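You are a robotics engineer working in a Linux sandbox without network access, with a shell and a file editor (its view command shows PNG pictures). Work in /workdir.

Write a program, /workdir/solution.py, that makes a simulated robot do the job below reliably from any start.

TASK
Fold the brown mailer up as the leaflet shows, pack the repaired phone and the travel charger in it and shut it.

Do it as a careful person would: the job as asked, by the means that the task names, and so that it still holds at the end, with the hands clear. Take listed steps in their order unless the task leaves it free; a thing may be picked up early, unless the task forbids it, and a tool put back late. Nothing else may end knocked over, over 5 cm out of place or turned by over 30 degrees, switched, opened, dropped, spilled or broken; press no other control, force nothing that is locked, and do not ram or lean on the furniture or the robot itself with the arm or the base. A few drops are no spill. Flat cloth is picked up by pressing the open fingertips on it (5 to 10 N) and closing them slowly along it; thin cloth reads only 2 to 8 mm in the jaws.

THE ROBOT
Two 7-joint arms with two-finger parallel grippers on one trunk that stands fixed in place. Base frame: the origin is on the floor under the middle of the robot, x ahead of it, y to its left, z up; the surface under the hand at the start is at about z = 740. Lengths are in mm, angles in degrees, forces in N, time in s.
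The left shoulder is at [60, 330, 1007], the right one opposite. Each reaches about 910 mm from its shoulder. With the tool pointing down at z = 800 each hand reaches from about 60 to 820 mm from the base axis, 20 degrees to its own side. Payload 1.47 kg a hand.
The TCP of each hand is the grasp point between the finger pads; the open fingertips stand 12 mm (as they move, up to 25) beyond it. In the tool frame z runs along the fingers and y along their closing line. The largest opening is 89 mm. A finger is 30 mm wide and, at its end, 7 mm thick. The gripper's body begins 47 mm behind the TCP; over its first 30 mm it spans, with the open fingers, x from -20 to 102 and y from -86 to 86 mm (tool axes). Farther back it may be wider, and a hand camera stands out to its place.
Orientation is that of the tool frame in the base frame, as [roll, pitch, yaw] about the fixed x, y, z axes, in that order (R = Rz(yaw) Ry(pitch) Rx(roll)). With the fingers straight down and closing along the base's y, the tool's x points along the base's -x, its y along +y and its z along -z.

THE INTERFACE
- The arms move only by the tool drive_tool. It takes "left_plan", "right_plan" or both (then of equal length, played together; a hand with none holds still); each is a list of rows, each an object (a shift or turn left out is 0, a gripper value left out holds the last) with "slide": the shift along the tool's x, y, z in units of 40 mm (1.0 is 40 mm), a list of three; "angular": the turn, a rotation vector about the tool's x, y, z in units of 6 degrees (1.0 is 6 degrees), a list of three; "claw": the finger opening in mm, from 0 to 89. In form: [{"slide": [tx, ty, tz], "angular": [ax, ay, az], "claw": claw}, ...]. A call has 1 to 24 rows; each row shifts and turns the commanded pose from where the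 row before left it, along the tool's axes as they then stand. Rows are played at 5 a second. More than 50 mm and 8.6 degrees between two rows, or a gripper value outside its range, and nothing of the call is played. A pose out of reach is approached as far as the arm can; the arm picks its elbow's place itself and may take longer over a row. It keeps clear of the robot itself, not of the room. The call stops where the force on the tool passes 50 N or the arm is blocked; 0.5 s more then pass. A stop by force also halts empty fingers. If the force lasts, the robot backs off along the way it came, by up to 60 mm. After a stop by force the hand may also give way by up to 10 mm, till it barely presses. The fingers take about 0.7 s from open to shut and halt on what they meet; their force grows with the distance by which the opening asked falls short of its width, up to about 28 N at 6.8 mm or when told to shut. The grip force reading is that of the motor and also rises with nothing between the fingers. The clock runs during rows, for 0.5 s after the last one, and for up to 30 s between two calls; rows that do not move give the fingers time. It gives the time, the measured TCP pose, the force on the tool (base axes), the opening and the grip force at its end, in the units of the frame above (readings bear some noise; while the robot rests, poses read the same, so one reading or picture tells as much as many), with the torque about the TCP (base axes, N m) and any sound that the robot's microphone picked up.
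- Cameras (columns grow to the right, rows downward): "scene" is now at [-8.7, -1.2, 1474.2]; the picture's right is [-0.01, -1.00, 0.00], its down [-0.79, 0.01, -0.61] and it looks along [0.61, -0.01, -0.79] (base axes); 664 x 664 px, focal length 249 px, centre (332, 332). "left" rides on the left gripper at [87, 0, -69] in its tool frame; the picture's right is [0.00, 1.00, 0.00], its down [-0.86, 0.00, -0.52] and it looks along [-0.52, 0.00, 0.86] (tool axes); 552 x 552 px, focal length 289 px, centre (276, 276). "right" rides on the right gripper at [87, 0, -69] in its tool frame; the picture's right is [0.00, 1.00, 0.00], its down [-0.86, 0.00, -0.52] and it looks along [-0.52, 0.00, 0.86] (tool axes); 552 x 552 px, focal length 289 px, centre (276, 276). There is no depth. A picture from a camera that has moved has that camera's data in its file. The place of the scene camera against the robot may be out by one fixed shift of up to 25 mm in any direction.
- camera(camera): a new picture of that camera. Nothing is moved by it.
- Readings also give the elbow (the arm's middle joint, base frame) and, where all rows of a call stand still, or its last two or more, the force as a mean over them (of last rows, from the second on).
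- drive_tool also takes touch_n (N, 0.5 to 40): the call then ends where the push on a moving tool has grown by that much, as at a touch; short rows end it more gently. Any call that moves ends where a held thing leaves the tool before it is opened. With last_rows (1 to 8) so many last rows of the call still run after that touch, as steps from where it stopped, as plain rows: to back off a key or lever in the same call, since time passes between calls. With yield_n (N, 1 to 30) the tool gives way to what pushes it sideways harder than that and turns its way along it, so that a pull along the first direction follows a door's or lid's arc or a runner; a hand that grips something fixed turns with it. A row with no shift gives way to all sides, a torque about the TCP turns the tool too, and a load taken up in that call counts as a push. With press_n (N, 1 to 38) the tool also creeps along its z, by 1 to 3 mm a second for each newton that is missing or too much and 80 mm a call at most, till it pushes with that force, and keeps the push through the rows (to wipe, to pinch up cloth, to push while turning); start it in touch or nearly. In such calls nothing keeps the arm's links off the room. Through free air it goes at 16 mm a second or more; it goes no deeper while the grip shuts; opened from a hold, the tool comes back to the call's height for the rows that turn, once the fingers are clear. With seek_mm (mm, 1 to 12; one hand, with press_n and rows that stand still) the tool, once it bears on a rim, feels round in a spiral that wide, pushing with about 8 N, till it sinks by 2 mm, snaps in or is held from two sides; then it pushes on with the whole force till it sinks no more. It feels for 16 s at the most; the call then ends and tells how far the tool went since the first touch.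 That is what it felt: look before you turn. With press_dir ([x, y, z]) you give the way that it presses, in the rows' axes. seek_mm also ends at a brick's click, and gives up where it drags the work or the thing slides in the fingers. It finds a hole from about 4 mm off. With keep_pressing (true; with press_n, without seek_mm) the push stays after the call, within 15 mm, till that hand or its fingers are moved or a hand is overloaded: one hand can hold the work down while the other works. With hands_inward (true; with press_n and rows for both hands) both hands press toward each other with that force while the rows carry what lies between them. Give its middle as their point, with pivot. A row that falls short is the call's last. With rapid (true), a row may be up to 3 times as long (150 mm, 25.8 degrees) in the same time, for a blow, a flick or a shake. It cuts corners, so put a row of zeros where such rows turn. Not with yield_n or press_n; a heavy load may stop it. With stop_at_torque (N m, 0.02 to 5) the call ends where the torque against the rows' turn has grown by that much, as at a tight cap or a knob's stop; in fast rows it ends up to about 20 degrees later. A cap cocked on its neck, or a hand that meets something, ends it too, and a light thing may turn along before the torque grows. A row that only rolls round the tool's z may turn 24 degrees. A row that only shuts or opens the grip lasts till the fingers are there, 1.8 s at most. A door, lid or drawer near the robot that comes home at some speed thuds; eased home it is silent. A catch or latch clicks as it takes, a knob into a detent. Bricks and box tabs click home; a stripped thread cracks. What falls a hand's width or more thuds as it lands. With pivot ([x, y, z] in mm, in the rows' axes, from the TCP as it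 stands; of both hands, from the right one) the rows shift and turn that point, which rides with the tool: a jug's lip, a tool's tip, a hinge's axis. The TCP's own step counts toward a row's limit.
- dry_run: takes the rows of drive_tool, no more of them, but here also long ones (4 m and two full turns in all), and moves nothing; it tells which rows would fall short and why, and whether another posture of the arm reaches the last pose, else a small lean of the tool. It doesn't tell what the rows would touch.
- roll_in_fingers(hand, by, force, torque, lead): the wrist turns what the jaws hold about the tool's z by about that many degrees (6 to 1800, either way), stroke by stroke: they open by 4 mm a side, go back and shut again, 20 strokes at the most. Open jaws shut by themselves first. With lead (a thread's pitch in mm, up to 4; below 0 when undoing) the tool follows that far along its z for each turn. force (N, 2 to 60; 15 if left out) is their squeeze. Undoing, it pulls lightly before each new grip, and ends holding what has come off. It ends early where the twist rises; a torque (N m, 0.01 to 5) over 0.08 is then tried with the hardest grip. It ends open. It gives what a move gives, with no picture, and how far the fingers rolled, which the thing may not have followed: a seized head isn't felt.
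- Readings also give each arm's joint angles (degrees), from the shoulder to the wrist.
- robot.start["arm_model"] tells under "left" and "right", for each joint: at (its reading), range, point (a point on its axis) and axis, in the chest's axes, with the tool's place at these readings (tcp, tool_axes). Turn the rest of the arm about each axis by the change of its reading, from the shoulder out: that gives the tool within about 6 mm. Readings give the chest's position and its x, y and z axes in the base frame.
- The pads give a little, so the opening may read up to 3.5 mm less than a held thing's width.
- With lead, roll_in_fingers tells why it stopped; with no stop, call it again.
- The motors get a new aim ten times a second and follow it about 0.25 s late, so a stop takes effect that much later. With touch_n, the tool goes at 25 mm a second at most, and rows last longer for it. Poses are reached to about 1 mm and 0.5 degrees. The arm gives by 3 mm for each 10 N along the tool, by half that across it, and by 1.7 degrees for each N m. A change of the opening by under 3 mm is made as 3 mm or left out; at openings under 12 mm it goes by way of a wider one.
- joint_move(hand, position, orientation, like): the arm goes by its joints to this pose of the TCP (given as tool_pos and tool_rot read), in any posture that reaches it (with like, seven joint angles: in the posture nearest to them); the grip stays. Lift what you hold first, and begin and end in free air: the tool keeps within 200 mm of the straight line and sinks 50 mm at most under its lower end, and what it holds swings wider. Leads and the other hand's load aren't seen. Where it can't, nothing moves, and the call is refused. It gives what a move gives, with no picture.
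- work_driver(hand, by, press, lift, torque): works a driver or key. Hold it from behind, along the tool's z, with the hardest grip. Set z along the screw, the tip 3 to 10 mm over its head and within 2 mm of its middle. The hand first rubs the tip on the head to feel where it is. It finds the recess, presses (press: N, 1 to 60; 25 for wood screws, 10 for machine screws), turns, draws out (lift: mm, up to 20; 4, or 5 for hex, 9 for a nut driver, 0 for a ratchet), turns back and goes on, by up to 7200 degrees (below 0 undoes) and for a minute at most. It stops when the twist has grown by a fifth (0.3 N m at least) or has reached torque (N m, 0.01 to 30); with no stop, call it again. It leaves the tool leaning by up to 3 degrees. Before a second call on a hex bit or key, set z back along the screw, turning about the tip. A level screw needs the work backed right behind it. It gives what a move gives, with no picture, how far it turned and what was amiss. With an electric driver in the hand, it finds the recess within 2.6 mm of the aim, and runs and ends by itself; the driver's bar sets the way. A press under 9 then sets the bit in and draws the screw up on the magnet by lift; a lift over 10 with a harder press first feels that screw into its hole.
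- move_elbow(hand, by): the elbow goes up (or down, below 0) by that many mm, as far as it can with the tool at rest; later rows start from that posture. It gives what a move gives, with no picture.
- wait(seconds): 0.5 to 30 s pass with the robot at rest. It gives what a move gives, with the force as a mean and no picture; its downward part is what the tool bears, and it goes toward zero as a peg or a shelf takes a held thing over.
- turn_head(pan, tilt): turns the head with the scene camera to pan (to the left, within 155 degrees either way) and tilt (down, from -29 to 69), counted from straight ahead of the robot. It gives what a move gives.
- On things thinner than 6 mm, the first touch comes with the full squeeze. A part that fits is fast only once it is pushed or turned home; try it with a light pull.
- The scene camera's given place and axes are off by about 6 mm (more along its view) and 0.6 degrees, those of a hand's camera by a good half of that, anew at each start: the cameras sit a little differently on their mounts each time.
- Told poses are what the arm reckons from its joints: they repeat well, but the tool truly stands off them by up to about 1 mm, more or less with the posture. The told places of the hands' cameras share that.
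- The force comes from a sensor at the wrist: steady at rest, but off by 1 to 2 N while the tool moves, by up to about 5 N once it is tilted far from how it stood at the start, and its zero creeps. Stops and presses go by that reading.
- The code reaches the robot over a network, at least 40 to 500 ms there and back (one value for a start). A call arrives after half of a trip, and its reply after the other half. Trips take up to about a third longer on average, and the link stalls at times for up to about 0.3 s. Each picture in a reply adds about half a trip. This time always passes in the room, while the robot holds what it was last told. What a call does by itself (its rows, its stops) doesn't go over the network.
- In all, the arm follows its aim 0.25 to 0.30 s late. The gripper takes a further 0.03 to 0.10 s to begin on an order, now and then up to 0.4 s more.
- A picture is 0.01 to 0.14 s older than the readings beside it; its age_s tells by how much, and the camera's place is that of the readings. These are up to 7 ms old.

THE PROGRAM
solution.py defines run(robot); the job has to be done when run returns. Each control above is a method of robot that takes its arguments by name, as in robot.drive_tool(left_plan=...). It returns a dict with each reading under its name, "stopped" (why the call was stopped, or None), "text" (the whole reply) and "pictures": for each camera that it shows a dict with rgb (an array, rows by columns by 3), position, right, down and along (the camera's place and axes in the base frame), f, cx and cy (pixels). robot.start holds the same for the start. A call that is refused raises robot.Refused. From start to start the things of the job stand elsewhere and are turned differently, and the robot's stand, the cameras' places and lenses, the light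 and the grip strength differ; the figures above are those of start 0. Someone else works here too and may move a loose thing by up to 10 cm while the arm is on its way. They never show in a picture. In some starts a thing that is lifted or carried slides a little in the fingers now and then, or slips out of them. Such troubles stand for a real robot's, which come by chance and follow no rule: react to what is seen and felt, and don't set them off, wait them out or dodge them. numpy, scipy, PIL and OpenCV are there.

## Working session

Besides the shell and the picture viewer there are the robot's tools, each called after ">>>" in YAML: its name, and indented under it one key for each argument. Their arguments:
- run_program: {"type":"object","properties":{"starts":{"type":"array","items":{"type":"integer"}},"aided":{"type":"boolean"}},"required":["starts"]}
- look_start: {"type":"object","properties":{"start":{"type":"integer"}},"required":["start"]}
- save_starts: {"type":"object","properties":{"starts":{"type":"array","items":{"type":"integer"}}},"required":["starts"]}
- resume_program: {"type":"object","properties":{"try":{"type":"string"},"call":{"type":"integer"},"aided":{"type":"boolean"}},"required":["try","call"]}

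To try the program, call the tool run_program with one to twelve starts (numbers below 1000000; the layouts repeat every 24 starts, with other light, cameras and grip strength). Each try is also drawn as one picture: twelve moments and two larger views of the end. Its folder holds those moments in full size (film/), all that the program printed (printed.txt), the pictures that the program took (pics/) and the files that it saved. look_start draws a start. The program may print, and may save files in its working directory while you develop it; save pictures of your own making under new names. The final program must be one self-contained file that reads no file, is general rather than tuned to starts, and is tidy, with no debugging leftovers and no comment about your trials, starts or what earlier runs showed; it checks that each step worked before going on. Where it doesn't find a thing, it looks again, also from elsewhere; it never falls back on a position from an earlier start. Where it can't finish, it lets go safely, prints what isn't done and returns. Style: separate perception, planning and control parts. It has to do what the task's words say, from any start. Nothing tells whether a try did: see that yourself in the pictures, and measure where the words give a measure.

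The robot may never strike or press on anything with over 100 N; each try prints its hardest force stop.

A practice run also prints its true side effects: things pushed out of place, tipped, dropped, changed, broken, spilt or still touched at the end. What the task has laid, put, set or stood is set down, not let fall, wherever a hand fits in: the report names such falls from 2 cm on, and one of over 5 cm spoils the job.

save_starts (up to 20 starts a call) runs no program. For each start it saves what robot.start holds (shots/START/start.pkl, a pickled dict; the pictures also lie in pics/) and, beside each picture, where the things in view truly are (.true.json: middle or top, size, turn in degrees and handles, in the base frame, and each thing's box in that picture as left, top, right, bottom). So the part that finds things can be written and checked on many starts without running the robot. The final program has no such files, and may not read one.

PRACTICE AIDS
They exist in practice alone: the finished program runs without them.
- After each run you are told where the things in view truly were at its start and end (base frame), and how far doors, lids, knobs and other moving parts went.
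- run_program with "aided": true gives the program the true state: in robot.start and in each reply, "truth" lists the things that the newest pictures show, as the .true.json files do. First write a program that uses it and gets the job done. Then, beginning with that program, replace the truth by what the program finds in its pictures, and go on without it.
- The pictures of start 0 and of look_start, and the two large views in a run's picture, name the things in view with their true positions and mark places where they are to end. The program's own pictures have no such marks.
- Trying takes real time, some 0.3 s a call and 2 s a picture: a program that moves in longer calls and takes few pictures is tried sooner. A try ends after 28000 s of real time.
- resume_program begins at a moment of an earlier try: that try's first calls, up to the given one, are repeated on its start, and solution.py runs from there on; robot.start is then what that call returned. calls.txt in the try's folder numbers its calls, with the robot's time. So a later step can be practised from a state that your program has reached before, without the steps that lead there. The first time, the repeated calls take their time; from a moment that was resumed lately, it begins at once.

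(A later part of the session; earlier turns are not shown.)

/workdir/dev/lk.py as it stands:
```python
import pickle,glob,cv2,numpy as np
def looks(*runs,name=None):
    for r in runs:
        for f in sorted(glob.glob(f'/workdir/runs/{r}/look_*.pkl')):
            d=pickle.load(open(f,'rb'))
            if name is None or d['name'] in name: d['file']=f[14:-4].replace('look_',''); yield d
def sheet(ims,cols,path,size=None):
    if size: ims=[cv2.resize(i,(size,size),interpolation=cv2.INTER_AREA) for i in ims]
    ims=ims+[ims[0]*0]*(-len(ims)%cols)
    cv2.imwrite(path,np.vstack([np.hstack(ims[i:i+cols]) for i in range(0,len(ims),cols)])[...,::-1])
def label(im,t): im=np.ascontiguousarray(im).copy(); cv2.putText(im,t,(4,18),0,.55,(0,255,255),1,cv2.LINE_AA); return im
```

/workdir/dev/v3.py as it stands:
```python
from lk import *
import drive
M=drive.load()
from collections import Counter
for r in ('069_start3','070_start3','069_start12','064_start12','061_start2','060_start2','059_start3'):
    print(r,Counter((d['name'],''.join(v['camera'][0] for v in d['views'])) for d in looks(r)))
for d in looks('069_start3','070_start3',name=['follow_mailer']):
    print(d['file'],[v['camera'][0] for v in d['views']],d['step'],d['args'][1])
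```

>>> run_program:
  starts: [497,499,484,485,488,491,492,495,496,498,500,501]

```text
start 497: the program ran to its end; ended at 1906 s after 827 calls; force stops 0; side effects: none; picture: runs/081_start497/film.png
truly, at the start (base frame, mm): brown mailer middle [631.0, 375.0, 741.0], turned 51.0 degrees; repaired phone middle [668.0, -3.0, 748.0], turned -71.0 degrees; brown mailer inside top [628.0, 377.0, 743.0], turned 51.0 degrees; travel charger middle [791.0, -143.0, 750.0], turned -4.0 degrees; brown mailer left lid wing middle [428.0, 399.0, 741.0], turned to 0.0 degrees (shut 90.0, open 0.0); brown mailer lid middle [497.0, 483.0, 741.0], turned to -0.0 degrees (shut 90.0, open 0.0); brown mailer tuck flap middle [434.0, 535.0, 741.0], turned to -0.0 degrees (shut 90.0, open 0.0); brown mailer left back ear middle [489.0, 336.0, 741.0], turned to 0.0 degrees (shut 90.0, open 0.0); brown mailer back wall middle [563.0, 430.0, 741.0], turned to -0.0 degrees (shut 90.0, open 0.0); brown mailer right lid wing middle [566.0, 569.0, 741.0], turned to 0.0 degrees (shut 90.0, open 0.0); brown mailer left outer wall middle [550.0, 274.0, 741.0], turned to -0.0 degrees (shut 90.0, open 0.0); brown mailer left wall top middle [528.0, 248.0, 741.0], turned to 0.0 degrees (shut 90.0, open 0.0); brown mailer right back ear middle [640.0, 522.0, 741.0], turned to 0.0 degrees (shut 90.0, open 0.0); brown mailer left inner wall middle [507.0, 222.0, 741.0], turned to 0.0 degrees (shut 90.0, open 0.0); brown mailer right outer wall middle [712.0, 475.0, 741.0], turned to -0.0 degrees (shut 90.0, open 0.0); brown mailer left front ear middle [622.0, 227.0, 741.0], turned to -0.0 degrees (shut 90.0, open 0.0)
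truly, at the end (base frame, mm): brown mailer right wall top middle [469.0, -101.0, 803.0], turned to 80.3 degrees (shut 90.0, open 0.0); brown mailer right outer wall middle [469.0, -104.0, 772.0], turned to 89.6 degrees (shut 90.0, open 0.0); brown mailer right inner wall middle [469.0, -97.0, 774.0], turned to 98.9 degrees (shut 90.0, open 0.0); brown mailer left wall top middle [468.0, 89.0, 803.0], turned to 80.3 degrees (shut 90.0, open 0.0); brown mailer left outer wall middle [468.0, 93.0, 772.0], turned to 89.6 degrees (shut 90.0, open 0.0); brown mailer left inner wall middle [468.0, 86.0, 774.0], turned to 98.9 degrees (shut 90.0, open 0.0); brown mailer lid middle [469.0, -6.0, 800.0], turned to 91.1 degrees (shut 90.0, open 0.0); brown mailer front wall middle [412.0, -6.0, 772.0], turned to 89.2 degrees (shut 90.0, open 0.0); brown mailer back wall middle [524.0, -6.0, 772.0], turned to 91.2 degrees (shut 90.0, open 0.0); key sheet middle [633.0, 700.0, 756.0], turned -93.0 degrees
truly, parts that move: brown mailer left lid wing turns from 90 (shut) to 0 (open) degrees: 0 at the start, -0.3 to 150.9 on the way, 89 at the end; brown mailer lid turns from 90 (shut) to 0 (open) degrees: -0 at the start, -71.6 to 91.2 on the way, 91.1 at the end; brown mailer tuck flap turns from 90 (shut) to 0 (open) degrees: -0 at the start, -0.5 to 142 on the way, 88.5 at the end; brown mailer left back ear turns from 90 (shut) to 0 (open) degrees: 0 at the start, -3.9 to 144.9 on the way, 89.5 at the end; brown mailer back wall turns from 90 (shut) to 0 (open) degrees: -0 at the start, -0 to 103.3 on the way, 91.2 at the end; brown mailer right lid wing turns from 90 (shut) to 0 (open) degrees: 0 at the start, 0 to 147.6 on the way, 89 at the end; brown mailer left outer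 wall turns from 90 (shut) to 0 (open) degrees: -0 at the start, -0 to 89.9 on the way, 89.6 at the end; brown mailer left wall top turns from 90 (shut) to 0 (open) degrees: 0 at the start, -0.2 to 98.8 on the way, 80.3 at the end
The mailer is packed and shut.

start 499: the program ran to its end; ended at 1429 s after 719 calls; force stops 0; side effects: none; picture: runs/081_start499/film.png
truly, at the start (base frame, mm): brown mailer middle [571.0, 170.0, 741.0], turned -11.0 degrees; repaired phone middle [443.0, -127.0, 748.0], turned -176.0 degrees; brown mailer inside top [572.0, 174.0, 743.0], turned -11.0 degrees; travel charger middle [693.0, -82.0, 750.0], turned 12.0 degrees; brown mailer left back ear middle [471.0, 278.0, 741.0], turned to 0.0 degrees (shut 90.0, open 0.0); brown mailer left lid wing middle [498.0, 362.0, 741.0], turned to 0.0 degrees (shut 90.0, open 0.0); brown mailer left outer wall middle [445.0, 196.0, 741.0], turned to -0.0 degrees (shut 90.0, open 0.0); brown mailer left wall top middle [412.0, 202.0, 741.0], turned to 0.0 degrees (shut 90.0, open 0.0); brown mailer back wall middle [588.0, 256.0, 741.0], turned to -0.0 degrees (shut 90.0, open 0.0); brown mailer lid middle [605.0, 339.0, 741.0], turned to -0.0 degrees (shut 90.0, open 0.0); brown mailer left inner wall middle [379.0, 209.0, 741.0], turned to 0.0 degrees (shut 90.0, open 0.0); brown mailer tuck flap middle [621.0, 420.0, 741.0], turned to -0.0 degrees (shut 90.0, open 0.0); brown mailer left front ear middle [437.0, 110.0, 741.0], turned to -0.0 degrees (shut 90.0, open 0.0); brown mailer right lid wing middle [713.0, 319.0, 741.0], turned to 0.0 degrees (shut 90.0, open 0.0); brown mailer front wall middle [554.0, 85.0, 741.0], turned to 0.0 degrees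 (shut 90.0, open 0.0); brown mailer right back ear middle [706.0, 231.0, 741.0], turned to 0.0 degrees (shut 90.0, open 0.0)
truly, at the end (base frame, mm): brown mailer right wall top middle [429.0, -97.0, 803.0], turned to 81.4 degrees (shut 90.0, open 0.0); brown mailer right outer wall middle [429.0, -100.0, 772.0], turned to 89.6 degrees (shut 90.0, open 0.0); brown mailer right inner wall middle [429.0, -93.0, 774.0], turned to 97.9 degrees (shut 90.0, open 0.0); brown mailer left wall top middle [433.0, 94.0, 803.0], turned to 80.5 degrees (shut 90.0, open 0.0); brown mailer left outer wall middle [433.0, 97.0, 772.0], turned to 89.6 degrees (shut 90.0, open 0.0); brown mailer left inner wall middle [433.0, 90.0, 774.0], turned to 98.7 degrees (shut 90.0, open 0.0); brown mailer lid middle [431.0, -1.0, 800.0], turned to 91.1 degrees (shut 90.0, open 0.0); brown mailer front wall middle [374.0, 0.0, 772.0], turned to 89.2 degrees (shut 90.0, open 0.0); key sheet middle [583.0, 650.0, 756.0], turned -93.0 degrees
truly, parts that move: brown mailer left back ear turns from 90 (shut) to 0 (open) degrees: 0 at the start, -4.9 to 141.4 on the way, 89.5 at the end; brown mailer left lid wing turns from 90 (shut) to 0 (open) degrees: 0 at the start, -0.2 to 146.5 on the way, 89 at the end; brown mailer left outer wall turns from 90 (shut) to 0 (open) degrees: -0 at the start, -0 to 89.9 on the way, 89.6 at the end; brown mailer left wall top turns from 90 (shut) to 0 (open) degrees: 0 at the start, -0.2 to 98.4 on the way, 80.5 at the end; brown mailer back wall turns from 90 (shut) to 0 (open) degrees: -0 at the start, -0 to 102.9 on the way, 91.2 at the end; brown mailer lid turns from 90 (shut) to 0 (open) degrees: -0 at the start, -73.3 to 91.2 on the way, 91.1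 at the end; brown mailer left inner wall turns from 90 (shut) to 0 (open) degrees: 0 at the start, 0 to 110.6 on the way, 98.7 at the end; brown mailer tuck flap turns from 90 (shut) to 0 (open) degrees: -0 at the start, -0 to 143 on the way, 88.5 at the end
The mailer is packed and shut.

start 484: the program ran to its end; ended at 1900 s after 935 calls; force stops 0; side effects: none; picture: runs/081_start484/film.png
truly, at the start (base frame, mm): brown mailer middle [612.0, 110.0, 741.0], turned 50.0 degrees; repaired phone middle [668.0, -153.0, 748.0], turned 25.0 degrees; brown mailer inside top [609.0, 113.0, 743.0], turned 50.0 degrees; travel charger middle [818.0, -129.0, 750.0], turned -115.0 degrees; brown mailer tuck flap middle [419.0, 275.0, 741.0], turned to -0.0 degrees (shut 90.0, open 0.0); brown mailer left inner wall middle [485.0, -39.0, 741.0], turned to 0.0 degrees (shut 90.0, open 0.0); brown mailer lid middle [481.0, 222.0, 741.0], turned to -0.0 degrees (shut 90.0, open 0.0); brown mailer left lid wing middle [410.0, 139.0, 741.0], turned to 0.0 degrees (shut 90.0, open 0.0); brown mailer left wall top middle [507.0, -14.0, 741.0], turned to 0.0 degrees (shut 90.0, open 0.0); brown mailer back wall middle [546.0, 167.0, 741.0], turned to -0.0 degrees (shut 90.0, open 0.0); brown mailer left back ear middle [469.0, 75.0, 741.0], turned to 0.0 degrees (shut 90.0, open 0.0); brown mailer right lid wing middle [552.0, 306.0, 741.0], turned to 0.0 degrees (shut 90.0, open 0.0); brown mailer left outer wall middle [529.0, 12.0, 741.0], turned to -0.0 degrees (shut 90.0, open 0.0); brown mailer left front ear middle [600.0, -36.0, 741.0], turned to -0.0 degrees (shut 90.0, open 0.0); brown mailer right back ear middle [625.0, 257.0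, 741.0], turned to 0.0 degrees (shut 90.0, open 0.0); brown mailer right outer wall middle [696.0, 209.0, 741.0], turned to -0.0 degrees (shut 90.0, open 0.0)
truly, at the end (base frame, mm): brown mailer right wall top middle [461.0, -103.0, 803.0], turned to 80.8 degrees (shut 90.0, open 0.0); brown mailer right outer wall middle [461.0, -106.0, 772.0], turned to 89.6 degrees (shut 90.0, open 0.0); brown mailer right inner wall middle [462.0, -99.0, 774.0], turned to 98.5 degrees (shut 90.0, open 0.0); brown mailer left wall top middle [469.0, 87.0, 803.0], turned to 80.3 degrees (shut 90.0, open 0.0); brown mailer left outer wall middle [470.0, 90.0, 772.0], turned to 89.6 degrees (shut 90.0, open 0.0); brown mailer left inner wall middle [469.0, 83.0, 774.0], turned to 99.0 degrees (shut 90.0, open 0.0); brown mailer lid middle [466.0, -8.0, 800.0], turned to 91.2 degrees (shut 90.0, open 0.0); brown mailer front wall middle [409.0, -6.0, 772.0], turned to 89.3 degrees (shut 90.0, open 0.0); key sheet middle [633.0, 600.0, 756.0], turned -93.0 degrees; display module middle [633.0, 692.0, 755.0], turned -87.0 degrees; parts board middle [735.0, 640.0, 746.0], turned -90.0 degrees
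truly, parts that move: brown mailer tuck flap turns from 90 (shut) to 0 (open) degrees: -0 at the start, -0 to 142.1 on the way, 88.4 at the end; brown mailer left inner wall turns from 90 (shut) to 0 (open) degrees: 0 at the start, 0 to 109.6 on the way, 99 at the end; brown mailer lid turns from 90 (shut) to 0 (open) degrees: -0 at the start, -71.9 to 91.3 on the way, 91.2 at the end; brown mailer left lid wing turns from 90 (shut) to 0 (open) degrees: 0 at the start, 0 to 147.9 on the way, 89 at the end; brown mailer left wall top turns from 90 (shut) to 0 (open) degrees: 0 at the start, -0.2 to 99.2 on the way, 80.3 at the end; brown mailer back wall turns from 90 (shut) to 0 (open) degrees: -0 at the start, -0 to 102.4 on the way, 91.1 at the end; brown mailer left back ear turns from 90 (shut) to 0 (open) degrees: 0 at the start, -4.7 to 142.3 on the way, 89.5 at the end; brown mailer right lid wing turns from 90 (shut) to 0 (open) degrees: 0 at the start, 0 to 148.6 on the way, 89 at the end
Trouble while trying to bring the mailer to the hands: the phone has been moved.
Trouble while trying to pack the phone and the charger: the phone has been moved.
Trouble while trying to pack the phone and the charger: the phone has been moved.
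Trouble while trying to pack the phone and the charger: the phone has been moved.
Trouble while trying to pack the phone and the charger: the phone has been moved.
Trouble while trying to pack the phone and the charger: the phone has been moved.
The mailer is packed and shut.

start 485: the program ran to its end; ended at 1821 s after 800 calls; force stops 0; side effects: none; picture: runs/081_start485/film.png
truly, at the start (base frame, mm): brown mailer middle [643.0, 255.0, 741.0], turned 60.0 degrees; repaired phone middle [718.0, -128.0, 748.0], turned 142.0 degrees; brown mailer inside top [639.0, 257.0, 743.0], turned 60.0 degrees; travel charger middle [526.0, -1.0, 750.0], turned -27.0 degrees; brown mailer left lid wing middle [438.0, 246.0, 741.0], turned to 0.0 degrees (shut 90.0, open 0.0); brown mailer tuck flap middle [422.0, 381.0, 741.0], turned to -0.0 degrees (shut 90.0, open 0.0); brown mailer lid middle [493.0, 341.0, 741.0], turned to -0.0 degrees (shut 90.0, open 0.0); brown mailer left back ear middle [509.0, 194.0, 741.0], turned to 0.0 degrees (shut 90.0, open 0.0); brown mailer back wall middle [567.0, 298.0, 741.0], turned to -0.0 degrees (shut 90.0, open 0.0); brown mailer left outer wall middle [579.0, 143.0, 741.0], turned to -0.0 degrees (shut 90.0, open 0.0); brown mailer left wall top middle [562.0, 114.0, 741.0], turned to 0.0 degrees (shut 90.0, open 0.0); brown mailer left inner wall middle [546.0, 85.0, 741.0], turned to 0.0 degrees (shut 90.0, open 0.0); brown mailer right lid wing middle [547.0, 436.0, 741.0], turned to 0.0 degrees (shut 90.0, open 0.0); brown mailer right back ear middle [628.0, 402.0, 741.0], turned to 0.0 degrees (shut 90.0, open 0.0)
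truly, at the end (base frame, mm): brown mailer right wall top middle [447.0, -101.0, 803.0], turned to 80.9 degrees (shut 90.0, open 0.0); brown mailer right outer wall middle [447.0, -104.0, 772.0], turned to 89.6 degrees (shut 90.0, open 0.0); brown mailer right inner wall middle [447.0, -97.0, 774.0], turned to 98.3 degrees (shut 90.0, open 0.0); brown mailer left wall top middle [450.0, 89.0, 803.0], turned to 80.3 degrees (shut 90.0, open 0.0); brown mailer left outer wall middle [450.0, 93.0, 772.0], turned to 89.6 degrees (shut 90.0, open 0.0); brown mailer left inner wall middle [450.0, 85.0, 774.0], turned to 98.9 degrees (shut 90.0, open 0.0); brown mailer lid middle [449.0, -6.0, 800.0], turned to 91.2 degrees (shut 90.0, open 0.0); brown mailer front wall middle [391.0, -5.0, 772.0], turned to 89.3 degrees (shut 90.0, open 0.0); key sheet middle [583.0, 600.0, 756.0], turned -93.0 degrees; display module middle [583.0, 692.0, 755.0], turned -87.0 degrees; parts board middle [685.0, 640.0, 746.0], turned -90.0 degrees
truly, parts that move: brown mailer left lid wing turns from 90 (shut) to 0 (open) degrees: 0 at the start, -0.6 to 150.8 on the way, 89 at the end; brown mailer tuck flap turns from 90 (shut) to 0 (open) degrees: -0 at the start, -1.4 to 142.4 on the way, 88.4 at the end; brown mailer lid turns from 90 (shut) to 0 (open) degrees: -0 at the start, -70.7 to 91.3 on the way, 91.2 at the end; brown mailer left back ear turns from 90 (shut) to 0 (open) degrees: 0 at the start, -4.2 to 145 on the way, 89.5 at the end; brown mailer back wall turns from 90 (shut) to 0 (open) degrees: -0 at the start, -0 to 102.4 on the way, 91.1 at the end; brown mailer left outer wall turns from 90 (shut) to 0 (open) degrees: -0 at the start, -0 to 90.3 on the way,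 89.6 at the end; brown mailer left wall top turns from 90 (shut) to 0 (open) degrees: 0 at the start, -0.2 to 99.2 on the way, 80.3 at the end; brown mailer left inner wall turns from 90 (shut) to 0 (open) degrees: 0 at the start, 0 to 109.5 on the way, 98.9 at the end
Trouble while trying to bring the mailer to the hands: the charger has been moved.
Trouble while trying to roll the left wall in: the right fingers met the edge of the card.
The mailer is packed and shut.

start 488: the program ran to its end; ended at 1642 s after 795 calls; force stops 0; side effects: none; picture: runs/081_start488/film.png
truly, at the start (base frame, mm): brown mailer middle [643.0, 116.0, 741.0], turned 52.0 degrees; repaired phone middle [458.0, -85.0, 748.0], turned -96.0 degrees; brown mailer inside top [640.0, 119.0, 743.0], turned 52.0 degrees; travel charger middle [714.0, -131.0, 750.0], turned 28.0 degrees; brown mailer lid middle [507.0, 222.0, 741.0], turned to -0.0 degrees (shut 90.0, open 0.0); brown mailer tuck flap middle [443.0, 272.0, 741.0], turned to -0.0 degrees (shut 90.0, open 0.0); brown mailer left lid wing middle [440.0, 136.0, 741.0], turned to 0.0 degrees (shut 90.0, open 0.0); brown mailer back wall middle [575.0, 170.0, 741.0], turned to -0.0 degrees (shut 90.0, open 0.0); brown mailer left back ear middle [502.0, 74.0, 741.0], turned to 0.0 degrees (shut 90.0, open 0.0); brown mailer right lid wing middle [574.0, 309.0, 741.0], turned to 0.0 degrees (shut 90.0, open 0.0); brown mailer right back ear middle [649.0, 264.0, 741.0], turned to 0.0 degrees (shut 90.0, open 0.0); brown mailer left inner wall middle [523.0, -38.0, 741.0], turned to 0.0 degrees (shut 90.0, open 0.0); brown mailer left outer wall middle [564.0, 15.0, 741.0], turned to -0.0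 degrees (shut 90.0, open 0.0); brown mailer left wall top middle [544.0, -12.0, 741.0], turned to 0.0 degrees (shut 90.0, open 0.0); brown mailer right outer wall middle [723.0, 218.0, 741.0], turned to -0.0 degrees (shut 90.0, open 0.0); brown mailer right wall top middle [743.0, 245.0, 741.0], turned to 0.0 degrees (shut 90.0, open 0.0)
truly, at the end (base frame, mm): brown mailer right wall top middle [440.0, -93.0, 803.0], turned to 80.6 degrees (shut 90.0, open 0.0); brown mailer right outer wall middle [440.0, -96.0, 772.0], turned to 89.6 degrees (shut 90.0, open 0.0); brown mailer right inner wall middle [440.0, -89.0, 774.0], turned to 98.6 degrees (shut 90.0, open 0.0); brown mailer left wall top middle [441.0, 98.0, 803.0], turned to 80.7 degrees (shut 90.0, open 0.0); brown mailer left outer wall middle [441.0, 101.0, 772.0], turned to 89.6 degrees (shut 90.0, open 0.0); brown mailer left inner wall middle [441.0, 94.0, 774.0], turned to 98.6 degrees (shut 90.0, open 0.0); brown mailer lid middle [441.0, 3.0, 800.0], turned to 91.1 degrees (shut 90.0, open 0.0); brown mailer front wall middle [383.0, 3.0, 772.0], turned to 89.2 degrees (shut 90.0, open 0.0); brown mailer back wall middle [496.0, 2.0, 772.0], turned to 91.2 degrees (shut 90.0, open 0.0); key sheet middle [583.0, 650.0, 756.0], turned -93.0 degrees
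truly, parts that move: brown mailer lid turns from 90 (shut) to 0 (open) degrees: -0 at the start, -70.4 to 91.2 on the way, 91.1 at the end; brown mailer tuck flap turns from 90 (shut) to 0 (open) degrees: -0 at the start, -0 to 141.8 on the way, 88.5 at the end; brown mailer left lid wing turns from 90 (shut) to 0 (open) degrees: 0 at the start, -0.5 to 146.5 on the way, 89 at the end; brown mailer back wall turns from 90 (shut) to 0 (open) degrees: -0 at the start, -0 to 102.4 on the way, 91.2 at the end; brown mailer left back ear turns from 90 (shut) to 0 (open) degrees: 0 at the start, -4.7 to 141.1 on the way, 89.5 at the end; brown mailer right lid wing turns from 90 (shut) to 0 (open) degrees: 0 at the start, 0 to 150.3 on the way, 89.5 at the end; brown mailer right back ear turns from 90 (shut) to 0 (open) degrees: 0 at the start, -1 to 144.7 on the way, 89.5 at the end; brown mailer left inner wall turns from 90 (shut) to 0 (open) degrees: 0 at the start, 0 to 108.7 on the way, 98.6 at the end
Trouble while trying to bring the mailer to the hands: the fingers missed the charger.
The mailer is packed and shut.

start 491: the program ran to its end; ended at 1523 s after 747 calls; force stops 0; side effects: none; picture: runs/081_start491/film.png
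truly, at the start (base frame, mm): brown mailer middle [576.0, 214.0, 741.0], turned 14.0 degrees; repaired phone middle [495.0, -155.0, 748.0], turned 116.0 degrees; brown mailer inside top [575.0, 218.0, 743.0], turned 14.0 degrees; travel charger middle [727.0, -194.0, 750.0], turned 8.0 degrees; brown mailer left back ear middle [439.0, 269.0, 741.0], turned to 0.0 degrees (shut 90.0, open 0.0); brown mailer left wall top middle [418.0, 176.0, 741.0], turned to 0.0 degrees (shut 90.0, open 0.0); brown mailer left inner wall middle [386.0, 168.0, 741.0], turned to 0.0 degrees (shut 90.0, open 0.0); brown mailer left outer wall middle [451.0, 184.0, 741.0], turned to -0.0 degrees (shut 90.0, open 0.0); brown mailer left lid wing middle [429.0, 357.0, 741.0], turned to 0.0 degrees (shut 90.0, open 0.0); brown mailer left front ear middle [480.0, 103.0, 741.0], turned to -0.0 degrees (shut 90.0, open 0.0); brown mailer back wall middle [556.0, 299.0, 741.0], turned to -0.0 degrees (shut 90.0, open 0.0); brown mailer lid middle [535.0, 382.0, 741.0], turned to -0.0 degrees (shut 90.0, open 0.0); brown mailer front wall middle [597.0, 130.0, 741.0], turned to 0.0 degrees (shut 90.0, open 0.0); brown mailer tuck flap middle [516.0, 461.0, 741.0], turned to -0.0 degrees (shut 90.0, open 0.0); brown mailer right back ear middle [672.0, 326.0, 741.0], turned to 0.0 degrees (shut 90.0, open 0.0); brown mailer right lid wing middle [642.0, 409.0, 741.0], turned to 0.0 degrees (shut 90.0, open 0.0)
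truly, at the end (base frame, mm): brown mailer right wall top middle [443.0, -98.0, 803.0], turned to 80.6 degrees (shut 90.0, open 0.0); brown mailer right outer wall middle [443.0, -102.0, 772.0], turned to 89.6 degrees (shut 90.0, open 0.0); brown mailer right inner wall middle [443.0, -95.0, 774.0], turned to 98.6 degrees (shut 90.0, open 0.0); brown mailer left wall top middle [447.0, 92.0, 803.0], turned to 80.3 degrees (shut 90.0, open 0.0); brown mailer left outer wall middle [447.0, 95.0, 772.0], turned to 89.6 degrees (shut 90.0, open 0.0); brown mailer left inner wall middle [447.0, 88.0, 774.0], turned to 98.9 degrees (shut 90.0, open 0.0); brown mailer lid middle [445.0, -3.0, 800.0], turned to 91.0 degrees (shut 90.0, open 0.0); brown mailer front wall middle [388.0, -2.0, 772.0], turned to 89.2 degrees (shut 90.0, open 0.0); key sheet middle [533.0, 600.0, 756.0], turned -93.0 degrees; parts board middle [635.0, 640.0, 746.0], turned -90.0 degrees; display module middle [533.0, 692.0, 755.0], turned -87.0 degrees; white battery middle [731.0, 614.0, 756.0], turned -87.0 degrees
truly, parts that move: brown mailer left back ear turns from 90 (shut) to 0 (open) degrees: 0 at the start, -5 to 143.8 on the way, 89.5 at the end; brown mailer left wall top turns from 90 (shut) to 0 (open) degrees: 0 at the start, -0.2 to 99.4 on the way, 80.3 at the end; brown mailer left inner wall turns from 90 (shut) to 0 (open) degrees: 0 at the start, 0 to 108.6 on the way, 98.9 at the end; brown mailer left outer wall turns from 90 (shut) to 0 (open) degrees: -0 at the start, -0 to 90.4 on the way, 89.6 at the end; brown mailer left lid wing turns from 90 (shut) to 0 (open) degrees: 0 at the start, -0.2 to 149.9 on the way, 89 at the end; brown mailer left front ear turns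 from 90 (shut) to 0 (open) degrees: -0 at the start, -10.8 to 147.7 on the way, 89.5 at the end; brown mailer back wall turns from 90 (shut) to 0 (open) degrees: -0 at the start, -0 to 103.2 on the way, 91.2 at the end; brown mailer lid turns from 90 (shut) to 0 (open) degrees: -0 at the start, -71.6 to 91.2 on the way, 91 at the end
The mailer is packed and shut.

start 492: the program ran to its end; ended at 1656 s after 766 calls; force stops 0; side effects: none; picture: runs/081_start492/film.png
truly, at the start (base frame, mm): brown mailer middle [623.0, 78.0, 741.0], turned 29.0 degrees; repaired phone middle [699.0, -265.0, 748.0], turned -5.0 degrees; brown mailer inside top [621.0, 82.0, 743.0], turned 29.0 degrees; travel charger middle [714.0, -73.0, 750.0], turned -22.0 degrees; brown mailer left lid wing middle [443.0, 175.0, 741.0], turned to 0.0 degrees (shut 90.0, open 0.0); brown mailer left back ear middle [477.0, 94.0, 741.0], turned to 0.0 degrees (shut 90.0, open 0.0); brown mailer lid middle [538.0, 228.0, 741.0], turned to -0.0 degrees (shut 90.0, open 0.0); brown mailer back wall middle [580.0, 154.0, 741.0], turned to -0.0 degrees (shut 90.0, open 0.0); brown mailer left outer wall middle [511.0, 15.0, 741.0], turned to -0.0 degrees (shut 90.0, open 0.0); brown mailer left wall top middle [481.0, -2.0, 741.0], turned to 0.0 degrees (shut 90.0, open 0.0); brown mailer left inner wall middle [452.0, -18.0, 741.0], turned to 0.0 degrees (shut 90.0, open 0.0); brown mailer tuck flap middle [498.0, 300.0, 741.0], turned to -0.0 degrees (shut 90.0, open 0.0); brown mailer left front ear middle [561.0, -55.0, 741.0], turned to -0.0 degrees (shut 90.0, open 0.0); brown mailer right lid wing middle [634.0, 283.0, 741.0], turned to 0.0 degrees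 (shut 90.0, open 0.0); brown mailer right back ear middle [686.0, 212.0, 741.0], turned to 0.0 degrees (shut 90.0, open 0.0); brown mailer front wall middle [666.0, 3.0, 741.0], turned to 0.0 degrees (shut 90.0, open 0.0)
truly, at the end (base frame, mm): brown mailer right wall top middle [457.0, -96.0, 803.0], turned to 81.8 degrees (shut 90.0, open 0.0); brown mailer right outer wall middle [457.0, -99.0, 772.0], turned to 89.6 degrees (shut 90.0, open 0.0); brown mailer right inner wall middle [457.0, -92.0, 773.0], turned to 97.4 degrees (shut 90.0, open 0.0); brown mailer left wall top middle [458.0, 95.0, 803.0], turned to 80.6 degrees (shut 90.0, open 0.0); brown mailer left outer wall middle [458.0, 98.0, 772.0], turned to 89.6 degrees (shut 90.0, open 0.0); brown mailer left inner wall middle [458.0, 91.0, 774.0], turned to 98.7 degrees (shut 90.0, open 0.0); brown mailer lid middle [458.0, -1.0, 800.0], turned to 91.1 degrees (shut 90.0, open 0.0); brown mailer front wall middle [401.0, 0.0, 772.0], turned to 89.2 degrees (shut 90.0, open 0.0); key sheet middle [633.0, 600.0, 756.0], turned -93.0 degrees; display module middle [633.0, 692.0, 755.0], turned -87.0 degrees
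truly, parts that move: brown mailer left lid wing turns from 90 (shut) to 0 (open) degrees: 0 at the start, 0 to 148.3 on the way, 89 at the end; brown mailer left back ear turns from 90 (shut) to 0 (open) degrees: 0 at the start, -4.8 to 143.1 on the way, 89.5 at the end; brown mailer lid turns from 90 (shut) to 0 (open) degrees: -0 at the start, -73 to 91.2 on the way, 91.1 at the end; brown mailer back wall turns from 90 (shut) to 0 (open) degrees: -0 at the start, -0 to 102.8 on the way, 91.2 at the end; brown mailer left outer wall turns from 90 (shut) to 0 (open) degrees: -0 at the start, -0 to 90 on the way, 89.6 at the end; brown mailer left wall top turns from 90 (shut) to 0 (open) degrees: 0 at the start, -0.2 to 98.5 on the way, 80.6 at the end; brown mailer left inner wall turns from 90 (shut) to 0 (open) degrees: 0 at the start, 0 to 109.7 on the way, 98.7 at the end; brown mailer tuck flap turns from 90 (shut) to 0 (open) degrees: -0 at the start, -0 to 142.8 on the way, 88.5 at the end
The mailer is packed and shut.

start 495: the program ran to its end; ended at 1542 s after 749 calls; force stops 0; side effects: none; picture: runs/081_start495/film.png
truly, at the start (base frame, mm): brown mailer middle [589.0, 95.0, 741.0], turned 13.0 degrees; repaired phone middle [648.0, -198.0, 748.0], turned 149.0 degrees; brown mailer inside top [588.0, 99.0, 743.0], turned 13.0 degrees; travel charger middle [540.0, -352.0, 750.0], turned 40.0 degrees; brown mailer left back ear middle [453.0, 153.0, 741.0], turned to 0.0 degrees (shut 90.0, open 0.0); brown mailer left outer wall middle [463.0, 67.0, 741.0], turned to -0.0 degrees (shut 90.0, open 0.0); brown mailer left wall top middle [430.0, 60.0, 741.0], turned to 0.0 degrees (shut 90.0, open 0.0);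 brown mailer left inner wall middle [397.0, 52.0, 741.0], turned to 0.0 degrees (shut 90.0, open 0.0); brown mailer left lid wing middle [444.0, 240.0, 741.0], turned to 0.0 degrees (shut 90.0, open 0.0); brown mailer back wall middle [570.0, 180.0, 741.0], turned to -0.0 degrees (shut 90.0, open 0.0); brown mailer left front ear middle [491.0, -14.0, 741.0], turned to -0.0 degrees (shut 90.0, open 0.0); brown mailer lid middle [551.0, 264.0, 741.0], turned to -0.0 degrees (shut 90.0, open 0.0); brown mailer front wall middle [608.0, 11.0, 741.0], turned to 0.0 degrees (shut 90.0, open 0.0); brown mailer tuck flap middle [533.0, 343.0, 741.0], turned to -0.0 degrees (shut 90.0, open 0.0); brown mailer right back ear middle [687.0, 205.0, 741.0], turned to 0.0 degrees (shut 90.0, open 0.0); brown mailer right outer wall middle [715.0, 124.0, 741.0], turned to -0.0 degrees (shut 90.0, open 0.0)
truly, at the end (base frame, mm): brown mailer right wall top middle [443.0, -106.0, 803.0], turned to 80.4 degrees (shut 90.0, open 0.0); brown mailer right outer wall middle [443.0, -109.0, 772.0], turned to 89.6 degrees (shut 90.0, open 0.0); brown mailer right inner wall middle [443.0, -102.0, 774.0], turned to 98.9 degrees (shut 90.0, open 0.0); brown mailer left wall top middle [443.0, 84.0, 803.0], turned to 80.3 degrees (shut 90.0, open 0.0); brown mailer left outer wall middle [443.0, 88.0, 772.0], turned to 89.6 degrees (shut 90.0, open 0.0); key sheet middle [583.0, 500.0, 756.0], turned -93.0 degrees; brown mailer left inner wall middle [443.0, 81.0, 774.0], turned to 98.9 degrees (shut 90.0, open 0.0); brown mailer lid middle [443.0, -11.0, 800.0], turned to 91.1 degrees (shut 90.0, open 0.0); brown mailer front wall middle [386.0, -11.0, 772.0], turned to 89.2 degrees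 (shut 90.0, open 0.0); display module middle [583.0, 592.0, 755.0], turned -87.0 degrees; parts board middle [685.0, 540.0, 746.0], turned -90.0 degrees; white battery middle [781.0, 514.0, 756.0], turned -87.0 degrees
truly, parts that move: brown mailer left back ear turns from 90 (shut) to 0 (open) degrees: 0 at the start, -5.2 to 141.9 on the way, 89.5 at the end; brown mailer left outer wall turns from 90 (shut) to 0 (open) degrees: -0 at the start, -0 to 89.9 on the way, 89.6 at the end; brown mailer left wall top turns from 90 (shut) to 0 (open) degrees: 0 at the start, -0.2 to 98.9 on the way, 80.3 at the end; brown mailer left inner wall turns from 90 (shut) to 0 (open) degrees: 0 at the start, 0 to 109.2 on the way, 98.9 at the end; brown mailer left lid wing turns from 90 (shut) to 0 (open) degrees: 0 at the start, 0 to 147.3 on the way, 89 at the end; brown mailer back wall turns from 90 (shut) to 0 (open) degrees: -0 at the start, -0 to 103.3 on the way, 91.2 at the end; brown mailer left front ear turns from 90 (shut) to 0 (open) degrees: -0 at the start, -9.9 to 148 on the way, 89.5 at the end; brown mailer lid turns from 90 (shut) to 0 (open) degrees: -0 at the start, -72.9 to 91.2 on the way, 91.1 at the end
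The mailer is packed and shut.

start 496: the program ran to its end; ended at 1569 s after 763 calls; force stops 0; side effects: none; picture: runs/081_start496/film.png
truly, at the start (base frame, mm): brown mailer middle [627.0, 138.0, 741.0], turned 15.0 degrees; repaired phone middle [494.0, -167.0, 748.0], turned 52.0 degrees; brown mailer inside top [626.0, 142.0, 743.0], turned 15.0 degrees; travel charger middle [646.0, -129.0, 750.0], turned -176.0 degrees; brown mailer left back ear middle [489.0, 190.0, 741.0], turned to 0.0 degrees (shut 90.0, open 0.0); brown mailer left lid wing middle [477.0, 277.0, 741.0], turned to 0.0 degrees (shut 90.0, open 0.0); brown mailer left inner wall middle [438.0, 87.0, 741.0], turned to 0.0 degrees (shut 90.0, open 0.0); brown mailer left wall top middle [470.0, 96.0, 741.0], turned to 0.0 degrees (shut 90.0, open 0.0); brown mailer left outer wall middle [502.0, 105.0, 741.0], turned to -0.0 degrees (shut 90.0, open 0.0); brown mailer back wall middle [605.0, 222.0, 741.0], turned to -0.0 degrees (shut 90.0, open 0.0); brown mailer lid middle [583.0, 304.0, 741.0], turned to -0.0 degrees (shut 90.0, open 0.0); brown mailer left front ear middle [533.0, 24.0, 741.0], turned to -0.0 degrees (shut 90.0, open 0.0); brown mailer tuck flap middle [562.0, 383.0, 741.0], turned to -0.0 degrees (shut 90.0, open 0.0); brown mailer front wall middle [649.0, 54.0, 741.0], turned to 0.0 degrees (shut 90.0, open 0.0); brown mailer right lid wing middle [688.0, 333.0, 741.0], turned to 0.0 degrees (shut 90.0, open 0.0); brown mailer right back ear middle [721.0, 251.0, 741.0], turned to 0.0 degrees (shut 90.0, open 0.0)
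truly, at the end (base frame, mm): brown mailer right wall top middle [432.0, -96.0, 803.0], turned to 80.4 degrees (shut 90.0, open 0.0); brown mailer right outer wall middle [432.0, -99.0, 772.0], turned to 89.6 degrees (shut 90.0, open 0.0); brown mailer right inner wall middle [432.0, -92.0, 774.0], turned to 98.8 degrees (shut 90.0, open 0.0); brown mailer left wall top middle [436.0, 95.0, 803.0], turned to 80.2 degrees (shut 90.0, open 0.0); brown mailer left outer wall middle [436.0, 98.0, 772.0], turned to 89.6 degrees (shut 90.0, open 0.0); brown mailer left inner wall middle [436.0, 91.0, 774.0], turned to 99.0 degrees (shut 90.0, open 0.0); brown mailer lid middle [435.0, -1.0, 800.0], turned to 91.1 degrees (shut 90.0, open 0.0); brown mailer front wall middle [377.0, 1.0, 772.0], turned to 89.2 degrees (shut 90.0, open 0.0); key sheet middle [583.0, 550.0, 756.0], turned -93.0 degrees; brown mailer back wall middle [490.0, -2.0, 772.0], turned to 91.2 degrees (shut 90.0, open 0.0); display module middle [583.0, 642.0, 755.0], turned -87.0 degrees; parts board middle [685.0, 590.0, 746.0], turned -90.0 degrees
truly, parts that move: brown mailer left back ear turns from 90 (shut) to 0 (open) degrees: 0 at the start, -5 to 143.5 on the way, 89.5 at the end; brown mailer left lid wing turns from 90 (shut) to 0 (open) degrees: 0 at the start, 0 to 150.4 on the way, 89 at the end; brown mailer left inner wall turns from 90 (shut) to 0 (open) degrees: 0 at the start, 0 to 109.5 on the way, 99 at the end; brown mailer left wall top turns from 90 (shut) to 0 (open) degrees: 0 at the start, -0.2 to 98.9 on the way, 80.2 at the end; brown mailer left outer wall turns from 90 (shut) to 0 (open) degrees: -0 at the start, -0 to 90.1 on the way, 89.6 at the end; brown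 mailer back wall turns from 90 (shut) to 0 (open) degrees: -0 at the start, -0 to 103.1 on the way, 91.2 at the end; brown mailer lid turns from 90 (shut) to 0 (open) degrees: -0 at the start, -71.6 to 91.2 on the way, 91.1 at the end; brown mailer left front ear turns from 90 (shut) to 0 (open) degrees: -0 at the start, -10 to 146.4 on the way, 89.5 at the end
Trouble while trying to bring the mailer to the hands: the phone has been moved.
The mailer is packed and shut.

start 498: the program ran to its end; ended at 1544 s after 779 calls; force stops 0; side effects: none; picture: runs/081_start498/film.png
truly, at the start (base frame, mm): brown mailer middle [573.0, 185.0, 741.0], turned 62.0 degrees; repaired phone middle [702.0, -280.0, 748.0], turned -57.0 degrees; brown mailer inside top [569.0, 187.0, 743.0], turned 62.0 degrees; travel charger middle [662.0, -112.0, 750.0], turned 51.0 degrees; brown mailer lid middle [420.0, 266.0, 741.0], turned to -0.0 degrees (shut 90.0, open 0.0); brown mailer left lid wing middle [368.0, 170.0, 741.0], turned to 0.0 degrees (shut 90.0, open 0.0); brown mailer back wall middle [496.0, 226.0, 741.0], turned to -0.0 degrees (shut 90.0, open 0.0); brown mailer left back ear middle [441.0, 120.0, 741.0], turned to 0.0 degrees (shut 90.0, open 0.0); brown mailer tuck flap middle [348.0, 305.0, 741.0], turned to -0.0 degrees (shut 90.0, open 0.0); brown mailer right lid wing middle [471.0, 363.0, 741.0], turned to 0.0 degrees (shut 90.0, open 0.0); brown mailer left outer wall middle [512.0, 71.0, 741.0], turned to -0.0 degrees (shut 90.0, open 0.0); brown mailer right back ear middle [553.0, 331.0, 741.0], turned to 0.0 degrees (shut 90.0, open 0.0); brown mailer left wall top middle [496.0, 41.0, 741.0], turned to 0.0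 degrees (shut 90.0, open 0.0); brown mailer left inner wall middle [481.0, 12.0, 741.0], turned to 0.0 degrees (shut 90.0, open 0.0); brown mailer right outer wall middle [633.0, 299.0, 741.0], turned to -0.0 degrees (shut 90.0, open 0.0); brown mailer front wall middle [649.0, 145.0, 741.0], turned to 0.0 degrees (shut 90.0, open 0.0)
truly, at the end (base frame, mm): brown mailer right wall top middle [433.0, -92.0, 803.0], turned to 81.0 degrees (shut 90.0, open 0.0); brown mailer right outer wall middle [433.0, -95.0, 772.0], turned to 89.6 degrees (shut 90.0, open 0.0); brown mailer right inner wall middle [433.0, -88.0, 774.0], turned to 98.2 degrees (shut 90.0, open 0.0); brown mailer left wall top middle [437.0, 98.0, 803.0], turned to 80.4 degrees (shut 90.0, open 0.0); brown mailer left outer wall middle [437.0, 102.0, 772.0], turned to 89.6 degrees (shut 90.0, open 0.0); key sheet middle [533.0, 550.0, 756.0], turned -93.0 degrees; brown mailer left inner wall middle [437.0, 95.0, 774.0], turned to 98.8 degrees (shut 90.0, open 0.0); brown mailer lid middle [435.0, 3.0, 800.0], turned to 91.0 degrees (shut 90.0, open 0.0); brown mailer front wall middle [378.0, 5.0, 772.0], turned to 89.2 degrees (shut 90.0, open 0.0); display module middle [533.0, 642.0, 755.0], turned -87.0 degrees; parts board middle [635.0, 590.0, 746.0], turned -90.0 degrees; white battery middle [731.0, 564.0, 756.0], turned -87.0 degrees
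truly, parts that move: brown mailer lid turns from 90 (shut) to 0 (open) degrees: -0 at the start, -72.9 to 91.2 on the way, 91 at the end; brown mailer left lid wing turns from 90 (shut) to 0 (open) degrees: 0 at the start, 0 to 146.4 on the way, 89 at the end; brown mailer back wall turns from 90 (shut) to 0 (open) degrees: -0 at the start, -0 to 102.7 on the way, 91.2 at the end; brown mailer left back ear turns from 90 (shut) to 0 (open) degrees: 0 at the start, -4.9 to 141.9 on the way, 89.5 at the end; brown mailer tuck flap turns from 90 (shut) to 0 (open) degrees: -0 at the start, -0 to 142.6 on the way, 88.6 at the end; brown mailer right lid wing turns from 90 (shut) to 0 (open) degrees: 0 at the start, 0 to 151.3 on the way, 89 at the end; brown mailer left outer wall turns from 90 (shut) to 0 (open) degrees: -0 at the start, -0 to 89.9 on the way, 89.6 at the end; brown mailer right back ear turns from 90 (shut) to 0 (open) degrees: 0 at the start, -1 to 145.5 on the way, 89.5 at the end
The mailer is packed and shut.

start 500: the program ran to its end; ended at 1743 s after 749 calls; force stops 0; side effects: none; picture: runs/081_start500/film.png
truly, at the start (base frame, mm): brown mailer middle [629.0, 130.0, 741.0], turned 67.0 degrees; repaired phone middle [584.0, -138.0, 748.0], turned 101.0 degrees; brown mailer inside top [625.0, 131.0, 743.0], turned 67.0 degrees; travel charger middle [654.0, -297.0, 750.0], turned 128.0 degrees; brown mailer lid middle [470.0, 196.0, 741.0], turned to -0.0 degrees (shut 90.0, open 0.0); brown mailer tuck flap middle [394.0, 227.0, 741.0], turned to -0.0 degrees (shut 90.0, open 0.0); brown mailer right lid wing middle [511.0, 297.0, 741.0], turned to 0.0 degrees (shut 90.0, open 0.0); brown mailer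 back wall middle [549.0, 163.0, 741.0], turned to -0.0 degrees (shut 90.0, open 0.0); brown mailer right back ear middle [596.0, 273.0, 741.0], turned to 0.0 degrees (shut 90.0, open 0.0); brown mailer left lid wing middle [427.0, 95.0, 741.0], turned to 0.0 degrees (shut 90.0, open 0.0); brown mailer left back ear middle [504.0, 52.0, 741.0], turned to 0.0 degrees (shut 90.0, open 0.0); brown mailer right outer wall middle [679.0, 249.0, 741.0], turned to -0.0 degrees (shut 90.0, open 0.0); brown mailer right wall top middle [691.0, 280.0, 741.0], turned to 0.0 degrees (shut 90.0, open 0.0); brown mailer right inner wall middle [704.0, 311.0, 741.0], turned to 0.0 degrees (shut 90.0, open 0.0); brown mailer left outer wall middle [580.0, 11.0, 741.0], turned to -0.0 degrees (shut 90.0, open 0.0); brown mailer left wall top middle [567.0, -21.0, 741.0], turned to 0.0 degrees (shut 90.0, open 0.0)
truly, at the end (base frame, mm): brown mailer right wall top middle [424.0, -92.0, 803.0], turned to 80.8 degrees (shut 90.0, open 0.0); brown mailer right outer wall middle [424.0, -95.0, 772.0], turned to 89.6 degrees (shut 90.0, open 0.0); brown mailer right inner wall middle [424.0, -88.0, 774.0], turned to 98.5 degrees (shut 90.0, open 0.0); brown mailer left wall top middle [429.0, 98.0, 803.0], turned to 80.6 degrees (shut 90.0, open 0.0); brown mailer left outer wall middle [429.0, 102.0, 772.0], turned to 89.6 degrees (shut 90.0, open 0.0); brown mailer left inner wall middle [429.0, 95.0, 774.0], turned to 98.7 degrees (shut 90.0, open 0.0); key sheet middle [533.0, 550.0, 756.0], turned -93.0 degrees; brown mailer lid middle [427.0, 3.0, 800.0], turned to 91.1 degrees (shut 90.0, open 0.0); brown mailer front wall middle [370.0, 5.0, 772.0], turned to 89.2 degrees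 (shut 90.0, open 0.0); display module middle [533.0, 642.0, 755.0], turned -87.0 degrees; parts board middle [635.0, 590.0, 746.0], turned -90.0 degrees; white battery middle [731.0, 564.0, 756.0], turned -87.0 degrees
truly, parts that move: brown mailer lid turns from 90 (shut) to 0 (open) degrees: -0 at the start, -74.7 to 91.2 on the way, 91.1 at the end; brown mailer tuck flap turns from 90 (shut) to 0 (open) degrees: -0 at the start, -0 to 143.2 on the way, 88.5 at the end; brown mailer right lid wing turns from 90 (shut) to 0 (open) degrees: 0 at the start, 0 to 149 on the way, 89 at the end; brown mailer back wall turns from 90 (shut) to 0 (open) degrees: -0 at the start, -0 to 102.8 on the way, 91.2 at the end; brown mailer right back ear turns from 90 (shut) to 0 (open) degrees: 0 at the start, -1 to 144.1 on the way, 89.5 at the end; brown mailer left lid wing turns from 90 (shut) to 0 (open) degrees: 0 at the start, -0.1 to 145.4 on the way, 89 at the end; brown mailer left back ear turns from 90 (shut) to 0 (open) degrees: 0 at the start, -4.7 to 140.5 on the way, 89.5 at the end; brown mailer right outer wall turns from 90 (shut) to 0 (open) degrees: -0 at the start, -0 to 90.4 on the way, 89.6 at the end
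The mailer is packed and shut.

start 501: the program ran to its end; ended at 1315 s after 663 calls; force stops 0; side effects: none; picture: runs/081_start501/film.png
truly, at the start (base frame, mm): brown mailer middle [476.0, 113.0, 741.0], turned -106.0 degrees; repaired phone middle [597.0, -118.0, 748.0], turned -150.0 degrees; brown mailer inside top [480.0, 112.0, 743.0], turned -106.0 degrees; travel charger middle [696.0, -123.0, 750.0], turned 169.0 degrees; brown mailer front wall middle [393.0, 137.0, 741.0], turned to 0.0 degrees (shut 90.0, open 0.0); brown mailer right inner wall middle [422.0, -75.0, 741.0], turned to 0.0 degrees (shut 90.0, open 0.0); brown mailer left front ear middle [427.0, 252.0, 741.0], turned to -0.0 degrees (shut 90.0, open 0.0); brown mailer right wall top middle [431.0, -43.0, 741.0], turned to 0.0 degrees (shut 90.0, open 0.0); brown mailer left outer wall middle [512.0, 237.0, 741.0], turned to -0.0 degrees (shut 90.0, open 0.0); brown mailer right outer wall middle [440.0, -11.0, 741.0], turned to -0.0 degrees (shut 90.0, open 0.0); brown mailer left wall top middle [521.0, 270.0, 741.0], turned to 0.0 degrees (shut 90.0, open 0.0); brown mailer back wall middle [560.0, 89.0, 741.0], turned to -0.0 degrees (shut 90.0, open 0.0); brown mailer right back ear middle [525.0, -26.0, 741.0], turned to 0.0 degrees (shut 90.0, open 0.0); brown mailer right front ear middle [360.0, 22.0, 741.0], turned to -0.0 degrees (shut 90.0, open 0.0); brown mailer left back ear middle [592.0, 205.0, 741.0], turned to 0.0 degrees (shut 90.0, open 0.0); brown mailer left inner wall middle [531.0, 302.0, 741.0], turned to 0.0 degrees (shut 90.0, open 0.0)
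truly, at the end (base frame, mm): brown mailer right wall top middle [437.0, -96.0, 803.0], turned to 81.8 degrees (shut 90.0, open 0.0); brown mailer right outer wall middle [437.0, -100.0, 772.0], turned to 89.6 degrees (shut 90.0, open 0.0); brown mailer right inner wall middle [438.0, -93.0, 773.0], turned to 97.4 degrees (shut 90.0, open 0.0); brown mailer left wall top middle [446.0, 94.0, 803.0], turned to 81.1 degrees (shut 90.0, open 0.0); brown mailer left outer wall middle [446.0, 97.0, 772.0], turned to 89.6 degrees (shut 90.0, open 0.0); brown mailer left inner wall middle [446.0, 90.0, 774.0], turned to 98.1 degrees (shut 90.0, open 0.0); brown mailer lid middle [442.0, -1.0, 800.0], turned to 91.0 degrees (shut 90.0, open 0.0); brown mailer front wall middle [385.0, 1.0, 772.0], turned to 89.2 degrees (shut 90.0, open 0.0); key sheet middle [583.0, 650.0, 756.0], turned -93.0 degrees
truly, parts that move: brown mailer front wall turns from 90 (shut) to 0 (open) degrees: 0 at the start, 0 to 141.7 on the way, 89.2 at the end; brown mailer right inner wall turns from 90 (shut) to 0 (open) degrees: 0 at the start, 0 to 108.9 on the way, 97.4 at the end; brown mailer left front ear turns from 90 (shut) to 0 (open) degrees: -0 at the start, -14.1 to 146.1 on the way, 89.5 at the end; brown mailer right wall top turns from 90 (shut) to 0 (open) degrees: 0 at the start, -0.1 to 94.3 on the way, 81.8 at the end; brown mailer left outer wall turns from 90 (shut) to 0 (open) degrees: -0 at the start, -0 to 89.9 on the way, 89.6 at the end; brown mailer right outer wall turns from 90 (shut) to 0 (open) degrees: -0 at the start, -0 to 90.4 on the way, 89.6 at the end; brown mailer left wall top turns from 90 (shut) to 0 (open) degrees: 0 at the start, -0.2 to 98 on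 the way, 81.1 at the end; brown mailer back wall turns from 90 (shut) to 0 (open) degrees: -0 at the start, -0 to 102.9 on the way, 91.2 at the end
The mailer is packed and shut.
```

```bash
cd /workdir; cmp solution.py keep/v3.py && cmp solution.py runs/081_start501/solution.py && echo same; python - <<'E'
import cv2,glob,numpy as np
runs=sorted(glob.glob('runs/081_start*'))
def lab(im,t): im=im.copy(); cv2.putText(im,t,(4,18),0,.55,(0,255,255),1,cv2.LINE_AA); return im
A=[];B=[]
for r in runs:
    R=sorted(glob.glob(r+'/pics/*_right.png')); L=sorted(glob.glob(r+'/pics/*_left.png'))
    A.append(lab(cv2.resize(cv2.imread(R[-1])[60:420,96:456],(300,300),interpolation=cv2.INTER_AREA),r[-3:]+' '+R[-1][-13:-4]))
    B.append(lab(cv2.resize(cv2.imread(L[-1])[60:420,96:456],(300,300),interpolation=cv2.INTER_AREA),r[-3:]+' '+L[-1][-12:-4]))
for n,I in(('a',A),('b',B)): cv2.imwrite(f'dev/{n}.png',np.vstack([np.hstack(I[i:i+4]) for i in range(0,12,4)]))
E
ls runs/081_start484/pics | grep png | tail -36 | tr '\n' ' '
```

```text
same
723_left.png 745_right.png 764_right.png 768_right.png 788_right.png 798_scene.png 804_right.png 806_right.png 820_right.png 824_scene.png 830_right.png 836_right.png 840_scene.png 846_right.png 852_right.png 856_scene.png 862_right.png 868_right.png 872_scene.png 878_right.png 884_right.png 888_scene.png 894_right.png 900_right.png 904_scene.png 910_right.png 912_right.png 917_right.png 929_right.png 933_scene.png 937_right.png 939_right.png 943_right.png 953_right.png 968_left.png 993_left.png 
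```

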